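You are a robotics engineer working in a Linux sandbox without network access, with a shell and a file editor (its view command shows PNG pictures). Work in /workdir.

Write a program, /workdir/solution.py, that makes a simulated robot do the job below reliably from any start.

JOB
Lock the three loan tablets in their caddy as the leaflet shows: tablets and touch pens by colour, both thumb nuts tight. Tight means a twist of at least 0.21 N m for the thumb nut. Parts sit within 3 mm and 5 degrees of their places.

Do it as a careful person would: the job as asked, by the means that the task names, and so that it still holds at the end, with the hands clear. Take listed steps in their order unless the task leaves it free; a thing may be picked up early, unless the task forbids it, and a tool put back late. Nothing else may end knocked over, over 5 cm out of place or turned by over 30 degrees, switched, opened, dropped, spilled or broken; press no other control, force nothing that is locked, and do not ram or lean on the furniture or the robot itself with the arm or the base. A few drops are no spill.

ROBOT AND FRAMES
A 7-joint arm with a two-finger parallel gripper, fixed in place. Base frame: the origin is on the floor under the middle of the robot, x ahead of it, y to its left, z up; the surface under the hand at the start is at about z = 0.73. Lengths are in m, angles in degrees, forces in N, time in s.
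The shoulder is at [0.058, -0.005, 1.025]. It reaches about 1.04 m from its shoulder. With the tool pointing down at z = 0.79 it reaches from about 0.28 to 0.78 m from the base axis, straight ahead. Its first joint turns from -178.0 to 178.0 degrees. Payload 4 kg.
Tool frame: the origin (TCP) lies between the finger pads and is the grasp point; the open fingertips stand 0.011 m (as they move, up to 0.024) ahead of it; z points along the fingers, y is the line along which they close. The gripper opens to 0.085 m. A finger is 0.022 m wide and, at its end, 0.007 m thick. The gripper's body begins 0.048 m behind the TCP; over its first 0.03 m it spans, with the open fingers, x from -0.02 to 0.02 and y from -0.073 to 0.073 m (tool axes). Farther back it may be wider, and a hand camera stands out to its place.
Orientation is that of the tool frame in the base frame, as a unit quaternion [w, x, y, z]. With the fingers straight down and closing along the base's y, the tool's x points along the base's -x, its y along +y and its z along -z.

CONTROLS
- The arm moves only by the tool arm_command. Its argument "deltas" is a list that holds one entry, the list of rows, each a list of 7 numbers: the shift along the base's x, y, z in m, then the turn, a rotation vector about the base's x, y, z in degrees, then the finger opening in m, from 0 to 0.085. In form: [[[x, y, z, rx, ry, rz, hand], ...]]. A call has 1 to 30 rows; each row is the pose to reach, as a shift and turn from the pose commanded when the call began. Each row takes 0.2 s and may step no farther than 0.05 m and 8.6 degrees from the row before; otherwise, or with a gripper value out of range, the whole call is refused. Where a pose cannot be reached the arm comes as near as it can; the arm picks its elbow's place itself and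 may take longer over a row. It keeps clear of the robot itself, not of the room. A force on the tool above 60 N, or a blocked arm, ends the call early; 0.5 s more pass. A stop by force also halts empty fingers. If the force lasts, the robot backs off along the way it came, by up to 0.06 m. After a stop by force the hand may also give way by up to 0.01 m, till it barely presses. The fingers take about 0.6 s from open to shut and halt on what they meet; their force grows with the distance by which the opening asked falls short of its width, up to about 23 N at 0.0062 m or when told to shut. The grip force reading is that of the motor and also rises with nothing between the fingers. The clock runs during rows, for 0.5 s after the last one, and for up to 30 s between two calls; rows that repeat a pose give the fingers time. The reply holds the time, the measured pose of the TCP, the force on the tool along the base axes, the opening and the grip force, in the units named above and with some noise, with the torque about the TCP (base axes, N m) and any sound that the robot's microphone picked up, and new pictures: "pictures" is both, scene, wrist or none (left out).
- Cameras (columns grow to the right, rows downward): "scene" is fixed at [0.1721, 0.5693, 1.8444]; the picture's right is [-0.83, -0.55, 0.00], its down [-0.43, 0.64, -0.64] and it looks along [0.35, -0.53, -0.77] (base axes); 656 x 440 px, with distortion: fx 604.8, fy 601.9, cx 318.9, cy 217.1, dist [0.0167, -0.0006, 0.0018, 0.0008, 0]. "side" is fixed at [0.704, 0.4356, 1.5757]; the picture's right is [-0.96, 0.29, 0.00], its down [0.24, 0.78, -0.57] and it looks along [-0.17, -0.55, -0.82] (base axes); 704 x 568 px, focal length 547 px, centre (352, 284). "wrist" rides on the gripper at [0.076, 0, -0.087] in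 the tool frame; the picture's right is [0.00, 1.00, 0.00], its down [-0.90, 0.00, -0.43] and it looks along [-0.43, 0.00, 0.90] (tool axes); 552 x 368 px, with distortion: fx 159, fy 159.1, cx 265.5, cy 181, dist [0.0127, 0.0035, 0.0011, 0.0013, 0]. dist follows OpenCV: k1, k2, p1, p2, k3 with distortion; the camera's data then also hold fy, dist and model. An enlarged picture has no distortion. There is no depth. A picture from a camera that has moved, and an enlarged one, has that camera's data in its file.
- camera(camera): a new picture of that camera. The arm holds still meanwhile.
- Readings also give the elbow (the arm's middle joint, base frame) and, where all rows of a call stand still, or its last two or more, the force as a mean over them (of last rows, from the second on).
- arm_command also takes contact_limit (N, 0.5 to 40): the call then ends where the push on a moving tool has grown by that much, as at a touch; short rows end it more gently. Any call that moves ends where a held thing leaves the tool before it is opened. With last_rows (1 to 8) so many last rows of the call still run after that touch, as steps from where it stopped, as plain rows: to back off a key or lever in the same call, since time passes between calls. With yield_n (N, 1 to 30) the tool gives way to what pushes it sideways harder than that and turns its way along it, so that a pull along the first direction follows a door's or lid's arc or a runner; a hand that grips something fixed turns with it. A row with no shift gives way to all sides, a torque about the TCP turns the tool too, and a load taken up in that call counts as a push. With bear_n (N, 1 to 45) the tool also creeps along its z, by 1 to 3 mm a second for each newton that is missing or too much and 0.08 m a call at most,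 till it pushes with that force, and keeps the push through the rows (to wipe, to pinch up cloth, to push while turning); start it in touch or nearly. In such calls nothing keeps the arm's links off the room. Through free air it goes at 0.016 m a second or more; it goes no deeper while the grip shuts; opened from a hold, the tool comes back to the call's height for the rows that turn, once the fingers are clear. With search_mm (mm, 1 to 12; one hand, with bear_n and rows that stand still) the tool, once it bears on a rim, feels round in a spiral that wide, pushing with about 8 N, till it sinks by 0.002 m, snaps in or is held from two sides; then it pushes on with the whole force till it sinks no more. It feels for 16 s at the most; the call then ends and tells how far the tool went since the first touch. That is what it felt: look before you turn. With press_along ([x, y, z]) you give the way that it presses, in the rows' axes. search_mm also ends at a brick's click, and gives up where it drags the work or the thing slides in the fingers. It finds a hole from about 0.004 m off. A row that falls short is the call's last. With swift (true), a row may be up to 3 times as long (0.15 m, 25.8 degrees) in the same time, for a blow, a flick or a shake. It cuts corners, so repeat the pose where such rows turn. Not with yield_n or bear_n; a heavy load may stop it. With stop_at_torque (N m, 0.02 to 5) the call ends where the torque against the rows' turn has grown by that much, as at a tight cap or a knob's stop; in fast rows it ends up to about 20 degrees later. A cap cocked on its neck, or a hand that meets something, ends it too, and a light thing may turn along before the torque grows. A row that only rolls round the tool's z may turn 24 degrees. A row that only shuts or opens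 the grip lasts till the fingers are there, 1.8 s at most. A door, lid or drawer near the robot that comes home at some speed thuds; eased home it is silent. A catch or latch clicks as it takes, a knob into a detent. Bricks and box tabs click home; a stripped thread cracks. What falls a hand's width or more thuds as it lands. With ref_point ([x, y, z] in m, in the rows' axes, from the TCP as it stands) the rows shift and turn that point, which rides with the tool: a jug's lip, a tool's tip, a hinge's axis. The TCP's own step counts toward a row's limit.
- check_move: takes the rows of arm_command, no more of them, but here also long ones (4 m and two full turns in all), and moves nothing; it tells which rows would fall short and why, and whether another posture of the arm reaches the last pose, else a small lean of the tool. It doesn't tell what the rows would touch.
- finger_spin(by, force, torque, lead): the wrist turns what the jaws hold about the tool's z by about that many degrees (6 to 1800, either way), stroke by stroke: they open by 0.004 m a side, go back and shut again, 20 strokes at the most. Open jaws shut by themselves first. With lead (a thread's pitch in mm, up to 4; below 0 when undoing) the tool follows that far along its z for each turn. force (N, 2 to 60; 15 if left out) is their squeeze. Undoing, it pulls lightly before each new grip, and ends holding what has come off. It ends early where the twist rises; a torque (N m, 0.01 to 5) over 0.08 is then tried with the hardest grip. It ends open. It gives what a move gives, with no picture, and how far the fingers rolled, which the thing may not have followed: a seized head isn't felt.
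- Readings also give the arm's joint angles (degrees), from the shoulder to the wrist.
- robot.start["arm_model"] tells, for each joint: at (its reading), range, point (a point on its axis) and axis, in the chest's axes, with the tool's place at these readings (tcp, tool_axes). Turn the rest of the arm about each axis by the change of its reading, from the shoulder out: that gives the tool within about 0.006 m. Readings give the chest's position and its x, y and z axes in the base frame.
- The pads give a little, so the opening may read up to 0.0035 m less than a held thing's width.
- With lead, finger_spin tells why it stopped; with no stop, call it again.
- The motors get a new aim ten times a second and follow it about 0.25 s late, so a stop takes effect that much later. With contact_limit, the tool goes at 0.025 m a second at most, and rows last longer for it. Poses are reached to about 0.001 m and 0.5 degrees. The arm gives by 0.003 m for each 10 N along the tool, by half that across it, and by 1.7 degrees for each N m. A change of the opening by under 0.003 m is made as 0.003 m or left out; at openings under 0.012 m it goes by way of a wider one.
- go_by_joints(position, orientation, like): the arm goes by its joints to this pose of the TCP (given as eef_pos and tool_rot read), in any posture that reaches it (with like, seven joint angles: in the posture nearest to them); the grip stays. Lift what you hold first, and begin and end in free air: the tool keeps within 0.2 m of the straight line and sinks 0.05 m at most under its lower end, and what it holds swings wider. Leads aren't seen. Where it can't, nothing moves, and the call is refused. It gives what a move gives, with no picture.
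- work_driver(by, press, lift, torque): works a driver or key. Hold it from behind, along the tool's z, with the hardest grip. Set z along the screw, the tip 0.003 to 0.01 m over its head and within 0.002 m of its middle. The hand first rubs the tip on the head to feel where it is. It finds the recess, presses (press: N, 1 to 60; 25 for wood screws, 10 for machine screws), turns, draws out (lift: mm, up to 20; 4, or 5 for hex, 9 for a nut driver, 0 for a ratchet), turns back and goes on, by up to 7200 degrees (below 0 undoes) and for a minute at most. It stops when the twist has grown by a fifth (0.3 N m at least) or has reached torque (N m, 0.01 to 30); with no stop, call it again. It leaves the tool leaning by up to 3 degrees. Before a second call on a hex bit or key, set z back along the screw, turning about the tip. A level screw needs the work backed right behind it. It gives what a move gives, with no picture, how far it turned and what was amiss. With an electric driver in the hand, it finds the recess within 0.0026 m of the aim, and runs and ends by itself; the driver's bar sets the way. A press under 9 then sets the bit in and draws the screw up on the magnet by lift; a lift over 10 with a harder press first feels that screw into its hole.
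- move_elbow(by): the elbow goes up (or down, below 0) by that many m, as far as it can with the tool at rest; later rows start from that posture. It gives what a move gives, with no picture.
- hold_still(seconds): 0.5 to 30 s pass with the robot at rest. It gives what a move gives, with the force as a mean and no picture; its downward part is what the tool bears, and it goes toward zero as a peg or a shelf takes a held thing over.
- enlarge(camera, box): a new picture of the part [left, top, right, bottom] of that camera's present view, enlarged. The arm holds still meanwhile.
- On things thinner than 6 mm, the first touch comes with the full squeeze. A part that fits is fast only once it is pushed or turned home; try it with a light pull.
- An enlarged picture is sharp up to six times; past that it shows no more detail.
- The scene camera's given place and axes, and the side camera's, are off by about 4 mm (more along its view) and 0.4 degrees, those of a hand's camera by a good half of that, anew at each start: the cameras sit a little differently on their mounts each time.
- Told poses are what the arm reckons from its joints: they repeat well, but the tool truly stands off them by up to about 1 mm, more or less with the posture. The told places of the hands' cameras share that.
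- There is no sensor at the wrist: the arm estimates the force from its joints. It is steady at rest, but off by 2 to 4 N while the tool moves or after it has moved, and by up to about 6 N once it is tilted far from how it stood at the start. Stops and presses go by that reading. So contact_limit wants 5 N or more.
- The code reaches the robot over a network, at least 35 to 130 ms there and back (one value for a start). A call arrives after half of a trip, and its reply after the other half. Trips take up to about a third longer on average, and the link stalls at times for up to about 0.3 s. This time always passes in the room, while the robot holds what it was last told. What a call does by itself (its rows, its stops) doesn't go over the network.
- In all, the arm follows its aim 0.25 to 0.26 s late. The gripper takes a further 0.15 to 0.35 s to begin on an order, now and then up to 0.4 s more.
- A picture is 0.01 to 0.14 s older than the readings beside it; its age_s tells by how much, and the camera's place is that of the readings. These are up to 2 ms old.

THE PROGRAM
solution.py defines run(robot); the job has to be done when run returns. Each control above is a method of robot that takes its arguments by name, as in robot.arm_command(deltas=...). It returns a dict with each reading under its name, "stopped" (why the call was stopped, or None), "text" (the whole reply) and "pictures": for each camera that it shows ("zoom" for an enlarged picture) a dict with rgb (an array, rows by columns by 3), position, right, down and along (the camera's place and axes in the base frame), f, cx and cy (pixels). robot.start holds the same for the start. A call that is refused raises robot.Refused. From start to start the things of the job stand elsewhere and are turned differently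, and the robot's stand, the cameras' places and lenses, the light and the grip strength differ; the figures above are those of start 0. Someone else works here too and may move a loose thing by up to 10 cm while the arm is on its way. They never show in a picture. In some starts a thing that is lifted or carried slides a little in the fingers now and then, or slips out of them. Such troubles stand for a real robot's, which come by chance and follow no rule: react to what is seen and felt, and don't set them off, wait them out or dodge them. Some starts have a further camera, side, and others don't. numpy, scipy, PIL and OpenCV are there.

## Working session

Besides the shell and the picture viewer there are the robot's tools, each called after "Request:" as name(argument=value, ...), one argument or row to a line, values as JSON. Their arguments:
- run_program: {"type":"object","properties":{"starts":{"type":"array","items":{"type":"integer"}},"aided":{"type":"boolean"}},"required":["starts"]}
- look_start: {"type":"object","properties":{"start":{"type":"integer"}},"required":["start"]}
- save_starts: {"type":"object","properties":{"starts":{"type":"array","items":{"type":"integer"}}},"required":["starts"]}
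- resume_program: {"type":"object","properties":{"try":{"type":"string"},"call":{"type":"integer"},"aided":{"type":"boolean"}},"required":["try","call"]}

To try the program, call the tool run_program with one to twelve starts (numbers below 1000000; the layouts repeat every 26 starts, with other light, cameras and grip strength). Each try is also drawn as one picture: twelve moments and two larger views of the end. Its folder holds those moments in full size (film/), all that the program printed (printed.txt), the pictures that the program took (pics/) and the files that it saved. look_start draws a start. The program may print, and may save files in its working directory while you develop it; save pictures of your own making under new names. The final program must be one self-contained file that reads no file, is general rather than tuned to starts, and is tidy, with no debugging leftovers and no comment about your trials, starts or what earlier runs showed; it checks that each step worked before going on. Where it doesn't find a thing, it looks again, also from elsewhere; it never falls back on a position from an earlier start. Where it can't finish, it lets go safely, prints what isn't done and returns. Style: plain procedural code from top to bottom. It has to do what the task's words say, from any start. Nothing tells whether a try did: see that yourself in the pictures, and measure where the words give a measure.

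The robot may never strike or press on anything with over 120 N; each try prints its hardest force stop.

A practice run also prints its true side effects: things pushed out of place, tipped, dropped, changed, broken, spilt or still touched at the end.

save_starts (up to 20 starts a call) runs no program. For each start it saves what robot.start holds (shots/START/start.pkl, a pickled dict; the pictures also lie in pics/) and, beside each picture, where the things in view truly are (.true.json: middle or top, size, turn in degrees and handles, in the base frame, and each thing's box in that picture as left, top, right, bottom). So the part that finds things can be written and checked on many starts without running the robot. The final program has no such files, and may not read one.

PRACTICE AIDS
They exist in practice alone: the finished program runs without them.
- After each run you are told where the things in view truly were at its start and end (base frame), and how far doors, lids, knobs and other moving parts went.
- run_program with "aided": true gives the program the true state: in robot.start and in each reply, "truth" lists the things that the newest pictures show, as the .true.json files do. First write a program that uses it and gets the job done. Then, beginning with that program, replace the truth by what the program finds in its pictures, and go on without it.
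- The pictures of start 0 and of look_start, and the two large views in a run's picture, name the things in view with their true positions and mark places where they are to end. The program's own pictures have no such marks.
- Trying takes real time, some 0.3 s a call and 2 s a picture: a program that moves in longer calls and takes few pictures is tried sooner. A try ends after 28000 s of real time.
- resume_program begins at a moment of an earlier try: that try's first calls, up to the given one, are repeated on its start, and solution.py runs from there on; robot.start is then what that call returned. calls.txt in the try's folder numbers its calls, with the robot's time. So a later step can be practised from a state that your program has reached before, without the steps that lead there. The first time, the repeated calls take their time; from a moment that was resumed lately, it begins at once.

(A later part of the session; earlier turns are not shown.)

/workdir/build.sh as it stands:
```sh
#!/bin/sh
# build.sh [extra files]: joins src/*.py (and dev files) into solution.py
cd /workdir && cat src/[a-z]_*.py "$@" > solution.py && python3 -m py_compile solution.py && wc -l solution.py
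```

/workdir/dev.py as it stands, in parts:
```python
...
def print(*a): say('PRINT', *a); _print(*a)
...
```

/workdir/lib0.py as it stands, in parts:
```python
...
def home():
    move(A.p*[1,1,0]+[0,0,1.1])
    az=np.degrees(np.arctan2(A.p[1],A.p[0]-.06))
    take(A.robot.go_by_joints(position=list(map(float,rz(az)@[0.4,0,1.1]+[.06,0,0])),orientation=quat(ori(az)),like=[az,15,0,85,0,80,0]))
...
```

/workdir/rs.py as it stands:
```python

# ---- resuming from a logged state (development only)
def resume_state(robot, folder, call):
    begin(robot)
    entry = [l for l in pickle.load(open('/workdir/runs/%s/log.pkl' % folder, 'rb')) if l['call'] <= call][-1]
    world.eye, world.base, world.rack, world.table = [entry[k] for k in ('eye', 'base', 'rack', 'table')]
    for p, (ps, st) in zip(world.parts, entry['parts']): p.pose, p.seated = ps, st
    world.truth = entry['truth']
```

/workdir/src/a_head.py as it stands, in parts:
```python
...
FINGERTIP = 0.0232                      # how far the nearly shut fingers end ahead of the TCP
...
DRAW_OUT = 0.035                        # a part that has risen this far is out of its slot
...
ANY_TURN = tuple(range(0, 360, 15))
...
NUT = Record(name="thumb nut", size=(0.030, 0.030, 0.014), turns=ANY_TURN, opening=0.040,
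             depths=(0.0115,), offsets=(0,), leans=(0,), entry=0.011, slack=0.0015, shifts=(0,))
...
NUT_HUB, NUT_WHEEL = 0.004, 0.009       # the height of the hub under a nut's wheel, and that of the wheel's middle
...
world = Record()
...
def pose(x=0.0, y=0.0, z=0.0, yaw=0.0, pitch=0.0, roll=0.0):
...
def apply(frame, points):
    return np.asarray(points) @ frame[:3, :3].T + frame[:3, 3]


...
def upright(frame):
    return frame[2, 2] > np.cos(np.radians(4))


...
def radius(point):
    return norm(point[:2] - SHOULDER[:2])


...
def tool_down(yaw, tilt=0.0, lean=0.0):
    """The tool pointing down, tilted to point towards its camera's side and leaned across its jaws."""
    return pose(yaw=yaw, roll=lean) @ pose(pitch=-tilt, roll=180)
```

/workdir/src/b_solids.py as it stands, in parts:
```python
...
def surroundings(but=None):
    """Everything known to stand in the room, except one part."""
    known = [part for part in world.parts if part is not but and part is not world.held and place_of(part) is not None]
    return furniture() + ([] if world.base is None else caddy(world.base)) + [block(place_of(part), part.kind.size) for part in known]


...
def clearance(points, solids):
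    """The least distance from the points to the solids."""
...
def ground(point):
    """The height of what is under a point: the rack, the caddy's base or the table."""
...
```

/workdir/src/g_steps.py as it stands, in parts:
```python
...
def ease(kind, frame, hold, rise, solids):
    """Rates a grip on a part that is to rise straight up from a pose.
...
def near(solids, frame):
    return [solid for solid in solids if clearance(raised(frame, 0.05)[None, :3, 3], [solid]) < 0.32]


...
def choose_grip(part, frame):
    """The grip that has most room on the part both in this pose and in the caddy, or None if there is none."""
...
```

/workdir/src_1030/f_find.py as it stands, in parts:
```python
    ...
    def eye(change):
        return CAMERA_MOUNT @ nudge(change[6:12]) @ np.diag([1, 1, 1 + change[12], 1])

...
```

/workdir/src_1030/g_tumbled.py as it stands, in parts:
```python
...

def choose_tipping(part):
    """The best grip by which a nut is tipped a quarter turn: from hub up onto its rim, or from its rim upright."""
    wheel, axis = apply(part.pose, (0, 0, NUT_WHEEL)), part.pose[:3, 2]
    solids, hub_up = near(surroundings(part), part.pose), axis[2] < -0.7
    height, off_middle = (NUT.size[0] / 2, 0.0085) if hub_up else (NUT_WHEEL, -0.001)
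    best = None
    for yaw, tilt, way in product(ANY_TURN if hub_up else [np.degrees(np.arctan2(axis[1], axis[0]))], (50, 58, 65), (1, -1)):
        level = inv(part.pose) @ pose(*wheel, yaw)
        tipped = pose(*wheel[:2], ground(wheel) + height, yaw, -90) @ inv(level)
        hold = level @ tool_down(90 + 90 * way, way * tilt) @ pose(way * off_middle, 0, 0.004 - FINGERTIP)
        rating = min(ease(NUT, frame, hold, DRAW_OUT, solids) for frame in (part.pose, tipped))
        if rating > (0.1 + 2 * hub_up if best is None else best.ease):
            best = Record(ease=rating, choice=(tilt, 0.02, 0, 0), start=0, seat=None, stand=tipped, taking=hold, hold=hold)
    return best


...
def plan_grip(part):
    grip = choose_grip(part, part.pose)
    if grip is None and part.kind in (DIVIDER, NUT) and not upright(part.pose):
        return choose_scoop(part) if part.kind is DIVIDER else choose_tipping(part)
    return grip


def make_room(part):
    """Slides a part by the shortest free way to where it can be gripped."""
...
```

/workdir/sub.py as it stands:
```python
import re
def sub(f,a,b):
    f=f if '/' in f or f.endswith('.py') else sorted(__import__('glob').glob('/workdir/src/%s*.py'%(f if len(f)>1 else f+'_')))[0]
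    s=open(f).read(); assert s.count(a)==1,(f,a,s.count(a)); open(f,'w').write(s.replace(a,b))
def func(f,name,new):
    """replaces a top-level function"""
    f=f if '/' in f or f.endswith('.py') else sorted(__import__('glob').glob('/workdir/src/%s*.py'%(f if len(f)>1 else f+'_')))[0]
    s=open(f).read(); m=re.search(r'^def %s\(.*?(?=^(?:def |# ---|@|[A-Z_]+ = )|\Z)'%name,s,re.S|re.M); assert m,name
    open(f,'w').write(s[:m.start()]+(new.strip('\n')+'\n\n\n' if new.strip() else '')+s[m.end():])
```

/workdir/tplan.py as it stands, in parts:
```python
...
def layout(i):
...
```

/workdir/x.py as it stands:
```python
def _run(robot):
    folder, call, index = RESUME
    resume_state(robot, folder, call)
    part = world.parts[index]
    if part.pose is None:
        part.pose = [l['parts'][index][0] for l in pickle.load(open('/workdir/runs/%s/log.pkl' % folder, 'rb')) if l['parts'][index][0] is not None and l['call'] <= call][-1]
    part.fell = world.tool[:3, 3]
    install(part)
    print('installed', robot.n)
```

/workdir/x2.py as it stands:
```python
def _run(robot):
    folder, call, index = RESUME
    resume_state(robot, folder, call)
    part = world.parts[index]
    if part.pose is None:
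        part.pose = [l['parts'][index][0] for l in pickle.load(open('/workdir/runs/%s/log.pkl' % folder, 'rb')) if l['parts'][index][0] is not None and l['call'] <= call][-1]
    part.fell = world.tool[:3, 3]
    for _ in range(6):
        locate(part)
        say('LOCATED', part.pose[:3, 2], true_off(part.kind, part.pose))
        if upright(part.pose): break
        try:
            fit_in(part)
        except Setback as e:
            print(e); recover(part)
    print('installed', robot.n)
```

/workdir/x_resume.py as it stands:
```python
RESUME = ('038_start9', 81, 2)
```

```bash
cd /workdir && export OMP_NUM_THREADS=1 OPENBLAS_NUM_THREADS=1 && python3 - <<'E'
from sub import *
sub('g_tumbled','''        rating = min(ease(NUT, frame, hold, DRAW_OUT, solids) for frame in (part.pose, tipped))
        if rating > (0.1 + 2 * hub_up if best is None else best.ease):''','''        rating = min(ease(NUT, frame, hold, DRAW_OUT, solids) for frame in (part.pose, tipped)) - 0.02 * (tilt - 50)
        if rating > (0.1 + 2 * hub_up if best is None else best.ease):''')
E
cat > tcov.py <<'E'
from tplan import *
import tplan
G=tplan.choose_grip.__globals__
for n in ('travel','glide','move'): G[n]=lambda *a,**k: None
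def one(i):
    layout(i); rs=np.random.default_rng(i); out=[]
    for p in world.parts[:13]: p.seated=True; p.pose=world.base@p.seat
    part=world.parts[13]; home=part.pose.copy()
    for k in range(5):
        while True:
            share=rs.uniform(0,.7)*(k>2); xy=home[:2,3]*(1-share)+world.base[:2,3]*share+rs.normal(size=2)*.04
            part.pose=pose(*xy,.744,roll=180)
            if clearance(apply(part.pose,[(0,0,.007)]),surroundings(part))>.016: break
        t=time.time(); g=plan_grip(part); s='%d r%.2f '%(i,radius(part.pose[:3,3]))+str((apply(inv(world.rack),part.pose[:3,3])[:2]*1000).astype(int))
        if g is None:
            world.aim=world.tool=np.eye(4); cap={}
            old=G['choose_press']
            def cp(part,slide,solids):
                r=old(part,slide,solids); cap['s']=slide; return r
            G['choose_press']=cp; st=part.pose
            try: make_room(part); part.pose=cap['s'](1)@st; s+=' slide %s'%((part.pose-st)[:2,3]*1000).astype(int); g=plan_grip(part)
            except Setback: s+=' NOROOM'
            G['choose_press']=old
        if g is not None:
            s+=' tip %s %.1f'%(g.choice[0],g.ease); part.pose=g.stand; g=plan_grip(part)
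            s+=' then %s'%(None if g is None else (g.choice[0],round(float(g.ease),1)),)
        out.append(s+' %.0fs'%(time.time()-t))
    return '\n'.join(out)
if __name__=='__main__':
    with Pool(2) as P:
        for o in P.imap(one,[int(a) for a in sys.argv[1:]] or range(26)): print(o,flush=True)
E
timeout 560 python3 tcov.py 0 1 2 3 7 10 14 18 22 23
```

```text
0 r0.40 [-181 -182] tip 50 3.1 then (50, 3.1) 0s
0 r0.39 [-197 -193] tip 50 3.1 then (50, 3.1) 0s
0 r0.46 [-138 -236] slide [-20   0] tip 50 3.2 then (50, 3.2) 2s
0 r0.43 [-171 -237] tip 50 3.2 then (50, 3.2) 0s
0 r0.41 [-184 -205] tip 50 3.1 then (50, 3.2) 0s
1 r0.49 [-233 -190] tip 50 3.2 then (50, 3.2) 1s
1 r0.49 [-229 -185] tip 50 3.2 then (50, 3.2) 1s
1 r0.48 [-242 -188] tip 50 3.2 then (50, 3.2) 0s
1 r0.47 [-259 -183] tip 50 3.2 then (50, 3.2) 0s
1 r0.55 [-204 -250] tip 50 3.3 then (50, 3.3) 0s
2 r0.23 [-323 -163] slide [  0 -15] tip 58 3.0 then (58, 2.9) 1s
2 r0.33 [-231 -101] tip 50 3.1 then (50, 3.1) 0s
2 r0.28 [-272 -136] tip 50 3.0 then (50, 3.0) 0s
2 r0.31 [-238 -184] tip 50 3.0 then (50, 3.0) 0s
2 r0.30 [-251 -163] tip 50 3.0 then (50, 3.0) 0s
3 r0.18 [-390 -128] slide [ 0 15] tip 58 2.9 then (58, 2.9) 0s
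3 r0.25 [-306 -153] slide [ 0 15] tip 58 3.0 then (58, 2.9) 1s
3 r0.25 [-297 -179] tip 58 2.9 then (65, 2.7) 0s
3 r0.29 [-256 -173] tip 50 3.0 then (50, 3.0) 0s
3 r0.31 [-231 -242] tip 50 3.0 then (50, 3.0) 0s
7 r0.51 [-207 -291] tip 58 3.1 then (58, 3.1) 1s
7 r0.47 [-249 -290] tip 50 3.2 then (50, 3.2) 1s
7 r0.55 [-184 -326] slide [-20 -15] tip 50 3.1 then (50, 3.1) 7s
7 r0.50 [-199 -258] slide [  0 -14] tip 50 3.3 then (50, 3.3) 2s
7 r0.53 [-180 -269] slide [-40   0] tip 50 3.2 then (50, 3.2) 5s
10 r0.37 [-299 -119] tip 50 3.1 then (50, 3.1) 0s
10 r0.41 [-260 -107] tip 50 3.1 then (50, 3.1) 0s
10 r0.45 [-218 -128] tip 50 3.2 then (50, 3.2) 1s
10 r0.50 [-195 -226] slide [-20   0] tip 50 3.2 then (50, 3.2) 3s
10 r0.43 [-250 -178] tip 50 3.2 then (50, 3.2) 0s
14 r0.34 [-213 -185] tip 50 3.1 then (50, 3.1) 0s
14 r0.36 [-188  -72] tip 50 3.1 then (50, 3.1) 0s
14 r0.39 [-153  -81] tip 50 3.1 then (50, 3.1) 0s
14 r0.43 [-122 -186] tip 58 3.0 then (50, 3.2) 0s
14 r0.49 [ -62 -203] slide [ 0 30] tip 50 3.0 then (50, 3.0) 4s
18 r0.33 [-315 -161] tip 50 3.1 then (58, 2.9) 0s
18 r0.38 [-233  -65] tip 50 3.1 then (50, 3.1) 0s
18 r0.33 [-293  -86] tip 50 3.1 then (50, 3.1) 0s
18 r0.34 [-296 -160] tip 50 3.1 then (50, 3.1) 0s
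18 r0.41 [-213 -136] tip 50 3.2 then (50, 3.2) 0s
22 r0.54 [-282 -287] tip 50 3.3 then (50, 3.3) 1s
22 r0.61 [-176 -299] slide [-60   0] tip 50 3.3 then (50, 2.8) 17s
22 r0.57 [-183 -249] slide [-20  15] tip 58 3.0 then (50, 3.3) 7s
22 r0.56 [-188 -245] slide [-20   0] tip 50 3.3 then (50, 3.2) 2s
22 r0.57 [-170 -248] slide [-39   0] tip 50 3.2 then (50, 3.2) 7s
23 r0.26 [-288 -105] tip 58 3.0 then (58, 2.9) 0s
23 r0.27 [-279 -188] tip 58 2.9 then (58, 2.9) 0s
23 r0.29 [-272  -70] tip 50 3.0 then None 0s
23 r0.34 [-204 -200] slide [-20   0] tip 50 3.1 then (50, 3.1) 2s
23 r0.32 [-225 -136] tip 50 3.0 then (50, 3.1) 0s
```

```bash
cd /workdir && python3 - <<'E'
from sub import *
func('g_tumbled','choose_tipping','''
def choose_tipping(part, frame):
    """The best grip by which a nut is tipped a quarter turn: from hub up onto its rim, or from its rim upright."""
    wheel, axis = apply(frame, (0, 0, NUT_WHEEL)), frame[:3, 2]
    solids, hub_up = near(surroundings(part), frame), axis[2] < -0.7
    height, off_middle = (NUT.size[0] / 2, 0.0085) if hub_up else (NUT_WHEEL, -0.001)
    best = None
    for yaw, tilt, way in product(ANY_TURN if hub_up else [np.degrees(np.arctan2(axis[1], axis[0]))], (50, 58, 65), (1, -1)):
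        level = inv(frame) @ pose(*wheel, yaw)
        tipped = pose(*wheel[:2], ground(wheel) + height, yaw, -90) @ inv(level)
        hold = level @ tool_down(90 + 90 * way, way * tilt) @ pose(way * off_middle, 0, 0.004 - FINGERTIP)
        rating = min(ease(NUT, end, hold, DRAW_OUT, solids) for end in (frame, tipped)) - 0.02 * (tilt - 50)
        if rating > (0.1 + 2 * hub_up if best is None else best.ease) and (not hub_up or choose_tipping(part, tipped)):
            best = Record(ease=rating, choice=(tilt, 0.02, 0, 0), start=0, seat=None, stand=tipped, taking=hold, hold=hold)
    return best
''')
sub('g_tumbled','else choose_tipping(part)','else choose_tipping(part, part.pose)')
E
sed -n '612,618p' runs/056_start75/calls.txt | cut -c1-200; sed -n '620,625p' runs/056_start92/calls.txt | cut -c1-200;  grep -n "grip (\|SLID\|PRINT" runs/056_start92/dev.txt | tail -22 | cut -c1-150 | head -12; cat xfall.py; cat cs.sh
```

```text
612 1619.0 s enlarge
613 1624.9 s arm_command
614 1628.9 s arm_command
615 1632.5 s arm_command
616 1634.1 s arm_command
617 1637.0 s arm_command
618 1638.3 s arm_command
620 1655.9 s enlarge
621 1659.0 s arm_command
622 1659.1 s enlarge
623 1666.2 s arm_command
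624 1669.6 s arm_command
625 1670.8 s arm_command
271:1139.5   grip (0, 0.0115, 0, 0) 0 0 ease 4.0
328:1531.5   grip (0, 0.0115, 0, 0) 0 15 ease 4.0
330:1537.5 PRINT thumb nut: it is no longer where it was
353:1565.8   grip (0, 0.0115, 0, 0) 0 15 ease 4.0
356:1581.2       SLID #584 thumb nut ['install', 'fit_in', 'lift'] z 790 TRUE [ 0.3 -0.5 -2.3] tilt 0 [1.0, 1.3, -2.2] 0.0288
358:1583.9       SLID #585 thumb nut ['lift', 'move', 'move'] z 921 TRUE [  26.5  102.4 -164.4] tilt 180 [0.6, 1.1, -2.4] 0.0
361:1583.9 PRINT thumb nut: the arm was stopped on its way (stopped in row 11: the held thing left the tool; the commanded pose is now the measured on
386:1642.4   SLID TO [-82.9 -94.1   7.1] cpu 2.0
388:1659.0   grip (65, 0.02, 0, 0) 0 None ease 3.2
391:1669.6 PRINT thumb nut: the arm was stopped on its way (stopped in row 14: the arm was blocked (hand on something outside); the commanded pose is 
393:1699.4   grip (65, 0.02, 0, 0) 0 None ease 3.2
396:1710.0 PRINT thumb nut: the arm was stopped on its way (stopped in row 12: the arm was blocked (hand on something outside); the commanded pose is 


# ---- practice only: opens the fingers during a carry
PLAN = {'divider': (0.5, 2.5, 7), 'tablet': (0, 0, 0), 'touch pen': (0.6, 2.5, 16), 'sleeve': (0.5, 2.5, 16), 'lock bar': (0.8, 2.5, 16), 'thumb nut': (0.6, 2.5, 16)}
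FALL = Record(when=None, done=set(), rng=None)
def _arm(r, part, g):
    if FALL.rng is None: FALL.rng = np.random.default_rng(int(np.sum(world.robot.start['pictures']['wrist']['rgb'][::7, ::7].astype(int))))
    chance, a, b = PLAN[part.kind.name]
    FALL.when = None
    if id(part) not in FALL.done and not part.seated and FALL.rng.random() < chance: FALL.when = world.clock + FALL.rng.uniform(a, b); FALL.t0 = world.clock
    FALL.done.add(id(part))
spy('grasp', _arm)
_send = send
def send(poses, bound=False, **options):
    part = world.held
    if part is None or part.seated or FALL.when is None or world.clock + 0.2 * len(poses) < FALL.when or options: return _send(poses, bound, **options)
    k = max(0, int((FALL.when - world.clock) / 0.2)); FALL.when = None
    poses = list(poses)[:k + 4]
    rows = [[*(f - world.aim)[:3, 3], *turn_between(world.aim, f), part.kind.size[1] + 0.004 if i >= min(k, len(poses) - 2) else 0.0] for i, f in enumerate(poses)]
    note(world.robot.arm_command(deltas=[np.array(rows).tolist()])); world.aim = world.tool
    _send([world.aim] * 5)
    _print('FALL', name_of(part), 'idx', [p is part for p in world.parts].index(True), 'call', world.robot.n, 't %.1f' % (world.clock - FALL.t0))
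    say('FALL', name_of(part), 'call', world.robot.n, apply(inv(world.rack), world.tool[:3, 3]) * 1000)
    return 'the held thing left the tool'
#!/bin/sh
# cs.sh RUN START FROM_T TO_T : compact story of a run
awk -v a=${3:-0} -v b=${4:-99999} '$1>=a && $1<=b' runs/0$1_start$2/dev.txt | grep -v "   v[0-9]* base\|spot \(sleeve\|thumb\|lock\)\|SLID #\|back to\|turned to\|wiggled\|held TRUE\|before release\|MOVE FAILED" | grep -v "v[0-9]* \(divider\|tablet\|touch pen\|sleeve\|lock bar\|thumb nut\) \[.*\] 0\.[0-5]" | sed 's/np.float64//g; s/0000000000[0-9]*//g; s/the commanded pose.*//; s/array//; s/  */ /g' | cut -c1-${5:-150}
```

```bash
cd /workdir && cat > res.sh <<'E'
#!/bin/sh
# res.sh "folder:call:index ..." [file]: builds a program that installs one part from any of these resumed moments
echo "RESUMES = '$1'.split()" > /workdir/x_resume.py
sh /workdir/build.sh dev.py rs.py x_resume.py ${2:-x.py}
E
python3 - <<'E'
from sub import *
sub('rs.py','''    folder, call, index = RESUME
''','''    def when(spec):
        folder, call, _ = spec.split(':')
        return float(open('/workdir/runs/%s/calls.txt' % folder).read().split('\\n')[int(call) - 1].split()[1])
    folder, call, index = min(RESUMES, key=lambda spec: abs(when(spec) - robot.start['clock'])).split(':'); call, index = int(call), int(index)
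''')
E
sed -n '583,590p' runs/056_start92/calls.txt; sh res.sh "056_start75:613:14 056_start92:588:14"
```

```text
583 1577.8 s arm_command
584 1581.2 s arm_command
585 1583.9 s arm_command
586 1585.1 s arm_command
587 1586.9 s arm_command
588 1589.3 s arm_command
589 1590.5 s arm_command
590 1592.4 s arm_command
1985 solution.pyTraceback (most recent call last):
  File "<stdin>", line 2, in <module>
  File "/workdir/sub.py", line 4, in sub
    s=open(f).read(); assert s.count(a)==1,(f,a,s.count(a)); open(f,'w').write(s.replace(a,b))
                             ^^^^^^^^^^^^^
AssertionError: ('rs.py', '    folder, call, index = RESUME\n', 0)
```

```bash
cd /workdir && cat rs.py
```

```text
# ---- resuming from a logged state (development only)
def resume_state(robot, folder, call):
    begin(robot)
    entry = [l for l in pickle.load(open('/workdir/runs/%s/log.pkl' % folder, 'rb')) if l['call'] <= call][-1]
    world.eye, world.base, world.rack, world.table = [entry[k] for k in ('eye', 'base', 'rack', 'table')]
    for p, (ps, st) in zip(world.parts, entry['parts']): p.pose, p.seated = ps, st
    world.truth = entry['truth']
```

```bash
cd /workdir && python3 - <<'E'
from sub import *
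sub('x.py','''    folder, call, index = RESUME
''','''    def when(spec):
        folder, call, _ = spec.split(':')
        return float(open('/workdir/runs/%s/calls.txt' % folder).read().split('\\n')[int(call) - 1].split()[1])
    folder, call, index = min(RESUMES, key=lambda spec: abs(when(spec) - robot.start['clock'])).split(':'); call, index = int(call), int(index)
''')
E
sh res.sh "056_start75:613:14 056_start92:590:14"
```

```text
1988 solution.py
```

Request:
resume_program(
  try="056_start75",
  call=613,
  aided=true,
)

```text
start 75: the program ran to its end; ended at 2252 s after 223 calls; force stops 0; side effects: none; picture: runs/057_start75/film.png
truly, at the start (base frame, m): caddy base middle [0.54, -0.167, 0.815], turned -90.0 degrees; loan tablet middle [0.605, 0.133, 0.803], turned -90.0 degrees; loan tablet middle [0.605, 0.165, 0.803], turned -90.0 degrees; loan tablet middle [0.605, 0.198, 0.803], turned -90.0 degrees; divider middle [0.605, 0.23, 0.776], turned -90.0 degrees; divider middle [0.605, 0.257, 0.776], turned -90.0 degrees; divider middle [0.605, 0.284, 0.776], turned -90.0 degrees; divider middle [0.605, 0.311, 0.776], turned -90.0 degrees; touch pen middle [0.63, 0.37, 0.789], turned -90.0 degrees; touch pen middle [0.67, 0.37, 0.789], turned -90.0 degrees; touch pen middle [0.71, 0.37, 0.789], turned -90.0 degrees; lock bar middle [0.639, -0.002, 0.736], turned 9.0 degrees; spacer sleeve middle [0.363, 0.293, 0.748], turned -54.0 degrees; spacer sleeve middle [0.813, 0.34, 0.748], turned -77.0 degrees; thumb nut middle [0.308, 0.062, 0.737], turned 41.0 degrees; thumb nut middle [0.456, 0.069, 0.737], turned 96.0 degrees
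truly, at the end (base frame, m): caddy base middle [0.536, -0.168, 0.815], turned -91.0 degrees; loan tablet middle [0.55, -0.168, 0.805], turned -91.0 degrees; loan tablet middle [0.549, -0.208, 0.805], turned -91.0 degrees; loan tablet middle [0.552, -0.128, 0.805], turned -91.0 degrees; divider middle [0.551, -0.148, 0.778], turned -91.0 degrees; divider middle [0.55, -0.188, 0.778], turned -91.0 degrees; divider middle [0.551, -0.108, 0.778], turned -91.0 degrees; divider middle [0.549, -0.228, 0.778], turned -91.0 degrees; touch pen middle [0.421, -0.206, 0.791], turned -123.0 degrees; touch pen middle [0.423, -0.125, 0.791], turned -136.0 degrees; touch pen middle [0.423, -0.165, 0.791], turned -121.0 degrees; lock bar middle [0.55, -0.169, 0.882], turned -91.0 degrees; spacer sleeve middle [0.548, -0.256, 0.858], turned -133.0 degrees; spacer sleeve middle [0.552, -0.08, 0.858], turned -111.0 degrees; thumb nut middle [0.552, -0.08, 0.895], turned -133.0 degrees; thumb nut middle [0.549, -0.256, 0.895], turned 52.0 degrees
thumb nut: the arm fell short of its pose
thumb nut: the arm was stopped on its way (stopped in row 7: the held thing left the tool; the commanded pose is now the measured one)
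installed 223
```

Request:
resume_program(
  try="056_start92",
  call=590,
  aided=true,
)

```text
start 92: the program ran to its end; ended at 2170 s after 194 calls; force stops 0; side effects: none; picture: runs/058_start92/film.png
truly, at the start (base frame, m): caddy base middle [0.619, -0.227, 0.815], turned -85.0 degrees; loan tablet middle [0.605, 0.083, 0.803], turned -90.0 degrees; loan tablet middle [0.605, 0.115, 0.803], turned -90.0 degrees; loan tablet middle [0.605, 0.148, 0.803], turned -90.0 degrees; divider middle [0.605, 0.18, 0.776], turned -90.0 degrees; divider middle [0.605, 0.207, 0.776], turned -90.0 degrees; divider middle [0.605, 0.234, 0.776], turned -90.0 degrees; divider middle [0.605, 0.261, 0.776], turned -90.0 degrees; touch pen middle [0.63, 0.32, 0.789], turned -90.0 degrees; touch pen middle [0.67, 0.32, 0.789], turned -90.0 degrees; touch pen middle [0.71, 0.32, 0.789], turned -90.0 degrees; lock bar middle [0.347, -0.109, 0.736], turned -105.0 degrees; spacer sleeve middle [0.46, 0.092, 0.748], turned 105.0 degrees; spacer sleeve middle [0.76, 0.302, 0.748], turned -162.0 degrees; thumb nut middle [0.431, -0.007, 0.737], turned 101.0 degrees; thumb nut middle [0.615, -0.001, 0.737], turned 102.0 degrees
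truly, at the end (base frame, m): caddy base middle [0.621, -0.228, 0.815], turned -85.0 degrees; loan tablet middle [0.634, -0.226, 0.805], turned -85.0 degrees; loan tablet middle [0.638, -0.266, 0.805], turned -85.0 degrees; loan tablet middle [0.631, -0.186, 0.805], turned -85.0 degrees; divider middle [0.632, -0.206, 0.778], turned -85.0 degrees; divider middle [0.636, -0.246, 0.778], turned -85.0 degrees; divider middle [0.629, -0.166, 0.778], turned -85.0 degrees; divider middle [0.64, -0.286, 0.778], turned -85.0 degrees; touch pen middle [0.511, -0.278, 0.791], turned -115.0 degrees; touch pen middle [0.504, -0.198, 0.791], turned -129.0 degrees; touch pen middle [0.507, -0.239, 0.791], turned -114.0 degrees; lock bar middle [0.635, -0.226, 0.882], turned -85.0 degrees; spacer sleeve middle [0.642, -0.314, 0.858], turned 64.0 degrees; spacer sleeve middle [0.626, -0.138, 0.858], turned 157.0 degrees; thumb nut middle [0.626, -0.139, 0.895], turned 70.0 degrees; thumb nut middle [0.643, -0.314, 0.895], turned 87.0 degrees
installed 194
```

```bash
cd /workdir; sh cs.sh 57 75 0 9999 170 | head -60; grep "MOVE FAILED" runs/057_start75/dev.txt | cut -c1-500; echo; sh cs.sh 58 92 0 9999 170 | head -30
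```

```text
 0.0 INSTALL thumb nut None [ 0. 88.] call 1
1640.8 v1 stray thumb nut [-139.7 -136.5 2.3] axis [ 0.3 -1. 57.3] 0.87 0.87 TRUE [-0.3 -0.2 4.6] tilt 180
1640.8 PRESS (([-131.6, -144.5, 37.2]), 3, (0.0)) to [-159.7 -121.6 7. ] 0
1666.6 SLID TO [-156.8 -122.7 7. ] cpu 6.2
1682.1 v5 stray thumb nut [-155.2 -124.3 6.6] axis [ -0.3 1.2 -57.3] 0.85 0.85 TRUE [ 0.3 -0.5 -0.2] tilt 180
1682.1 grip (65, 0.02, 0, 0) 0 None ease 2.8
1688.0 PRINT thumb nut: the arm fell short of its pose
1710.9 v9 stray thumb nut [-155.2 -124.6 6.9] axis [ -0.9 2. -57.3] 0.84 0.84 TRUE [ 0.2 -0.8 0.1] tilt 180
1710.9 PRESS (([-147.2, -124.6, 37.2]), 6, (0.0)) to [-175.2 -124.6 7. ] 0
1732.0 SLID TO [-172.5 -125.1 7.5] cpu 2.2
1745.6 v13 stray thumb nut [-171.5 -124.9 6.5] axis [ -0.3 1.5 -57.3] 0.85 0.85 TRUE [ 0.6 -0. -0.3] tilt 180
1745.6 PRESS (([-171.5, -132.9, 37.2]), 5, (0.0)) to [-171.5 -109.9 7. ] 0
1764.3 SLID TO [-170.8 -112.4 7.3] cpu 0.5
1777.9 v17 stray thumb nut [-170.9 -113.5 6.8] axis [ 1.8 1.5 -57.3] 0.86 0.86 TRUE [ 0. -0.7 -0. ] tilt 180
1777.9 grip (58, 0.02, 0, 0) 0 None ease 2.9
1796.5 taken gap 0.0296 hold [-0.3 0. 0.3] F 24.4 call 74
1803.6 PUT BACK
1810.4 SOUND #78 ['heard: thud']
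1810.4 #78 arm_command ['heard: thud', 'stopped in row 7: the held thing left the tool; 
1810.4 PRINT thumb nut: the arm was stopped on its way (stopped in row 7: the held thing left the tool; 
1837.9 v21 stray thumb nut [-172. -117.7 14.9] axis [14.3 55.5 0.4] 0.00 0.00 TRUE [ 7.6 0.2 -78.8] tilt 0
1849.6 v28 thumb nut [-0.3 -0.2 0. 0. ] 1.00 TRUE [ 0.9 0.4 -0.2] tilt 0
1860.2 v29 stray thumb nut [-192.4 -194.3 7.2] axis [ 0.5 -1. 57.3] 0.79 0.74 TRUE [ 0.6 0.4 -0.3] tilt 0
1860.2 grip (0, 0.0115, 0, 0) 60 15 ease 3.8
1869.2 v33 thumb nut [-0.1 0.1 0. 0. ] 1.00 TRUE [ 0.6 0.3 -0.2] tilt 0
1875.3 taken gap 0.0296 hold [ 0.2 0. -0.3] F 24.5 call 113
1891.5 lowered, left 0.3 [0.3 0.1] F [1.1, 0.2, -0.5] call 120
1899.4 lowered, left 0.4 [-0.1 -0.4] F [0.6, 0.7, 0.5] call 122
1899.4 stroke [95, -65]
2125.8 #182 arm_command ['stopped in row 5: the torque grew by the amount asked; 
2233.9 SLIP True
2247.2 after release TRUE [ 0.4 0. -0.2] tilt 0
2251.2 v36 thumb nut [ 0.5 0. 0. -0. ] 1.00 TRUE [-0.1 0.1 -0.2] tilt 0
2251.2 PRINT installed 223
2251.2 END
1688.0    MOVE FAILED the arm fell short of its pose off [-97.1  -9.3  12.3] [14.7 28.  29.8] q [-34.2, -16.9, -52.5, 145.1, 18.4, 18.2, -50.3] wanted [np.float64(53.954004631417924), np.float64(33.6082464982571), 0.0, np.float64(132.44522778549745), np.float64(75.06727619831746), np.float64(67.90382555561088), np.float64(-165.11076662640488)] F [0.3, 0.4, -0.6] at [440.   51.2 939.6]
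1691.7    MOVE FAILED the arm fell short of its pose off [-22.1  -1.9   3.1] [3.5 6.6 7.1] q [-36.6, -17.1, -54.9, 145.0, 19.0, 17.7, -51.5] wanted None F [1.2, 0.7, -0.1] at [367.2  44.2 948.8]
1694.5    MOVE FAILED the arm fell short of its pose off [-5.8 -0.2  0.8] [1.  1.6 1.6] q [-22.1, -21.6, -40.9, 137.6, 14.8, 30.9, -47.2] wanted [np.float64(42.803423597573016), np.float64(-12.592056309305605), 0.0, np.float64(138.96725565438499), np.float64(49.20756682390474), np.float64(46.3254924925743), np.float64(-93.19400299848299)] F [1.1, 0.3, -0.2] at [ 356.1   43.3 1004.8]
1810.4    MOVE FAILED the arm was stopped on its way (stopped in row 7: the held thing left the tool; the commanded pose is now the measured one) off [-0.1  0.5 83.2] [0.2 0.2 0.3] q [-36.1, 26.3, -20.2, 120.9, -36.2, 42.2, -58.2] wanted [np.float64(-20.562131796808647), np.float64(36.58500244743613), 0.0, np.float64(125.20355573771832), np.float64(-59.2466959978463), np.float64(37.85959910716683), np.float64(-30.452589515877698)] F [1.2, 1.5, 2.4] at [429.2  35.8 801.9]

 0.0 INSTALL thumb nut None [ 0. 88.] call 1
1605.9 v4 thumb nut [0.2 0.9 0. 0. ] 0.92 TRUE [-0.2 0.1 -0. ] tilt 180
1616.4 v5 stray thumb nut [-85.2 -65.9 2.8] axis [ 1.9 0.1 57.3] 0.83 0.76 TRUE [-0.4 -0.3 4.2] tilt 180
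1616.4 PRESS (([-76.4, -64.6, 38.8]), -83, (10.0)) to [-105.2 -95.9 7. ] 0
1650.3 SLID TO [-102.4 -93.4 7.1] cpu 11.6
1666.9 v9 stray thumb nut [-101.1 -89.9 6.7] axis [ -0.2 0.5 -57.3] 0.85 0.85 TRUE [ 16.1 -23.3 -0.1] tilt 180
1666.9 grip (65, 0.02, 0, 0) 0 None ease 2.7
1684.3 taken gap 0.0295 hold [0.3 0. 0.3] F 32.7 call 37
1691.3 PUT BACK
1709.0 lowered, left -0.0 [-0.1 -0.1] F [2.0, 1.8, -2.0] call 43
1728.9 v13 stray thumb nut [-105.3 -86.5 13.9] axis [-14.9 -55.3 -0.5] 0.74 0.74 TRUE [-0.1 0. 0.7] tilt 90
1728.9 grip (58, 0.02, 0, 0) 0 None ease 2.9
1744.7 taken gap 0.0288 hold [ 0.1 0. -0.1] F 32.3 call 59
1751.7 PUT BACK
1769.8 lowered, left 0.3 [-0.3 0.2] F [0.8, 2.1, -1.6] call 65
1780.7 v17 thumb nut [-1.6 0.1 0. -0. ] 1.00 TRUE [ 0.4 -0.1 -0. ] tilt 0
1791.6 v18 stray thumb nut [-105.2 -87.1 7. ] axis [ 0.3 1. 57.3] 0.83 0.83 TRUE [-0.3 -0.1 -0. ] tilt 0
1791.6 grip (0, 0.0115, 0, 0) 45 15 ease 3.9
1799.6 v22 thumb nut [-0.4 -0.2 0. 0. ] 0.98 TRUE [ 0.1 0.1 -0. ] tilt 0
1805.8 taken gap 0.0288 hold [-0.6 0. 0.7] F 32.5 call 84
1822.5 lowered, left 0.4 [ 0.1 -0.6] F [-0.4, 1.3, -1.6] call 91
1830.3 lowered, left 0.3 [-0.6 -0.4] F [-1.9, -0.8, -0.6] call 93
1830.3 stroke [95, -65]
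1905.3 #112 arm_command ['stopped in row 13: the torque grew by the amount asked; 
2148.8 SLIP False
2151.2 #184 arm_command ['stopped in row 6: the torque grew by the amount asked; 
2160.6 #188 arm_command ['stopped in row 8: the torque grew by the amount asked; 
2165.2 after release TRUE [-0.4 -1. -0. ] tilt 0
2169.7 v25 thumb nut [ 0.1 -0.3 0. -0. ] 1.00 TRUE [-1.1 -0.5 -0. ] tilt 0
2169.7 PRINT installed 194
```

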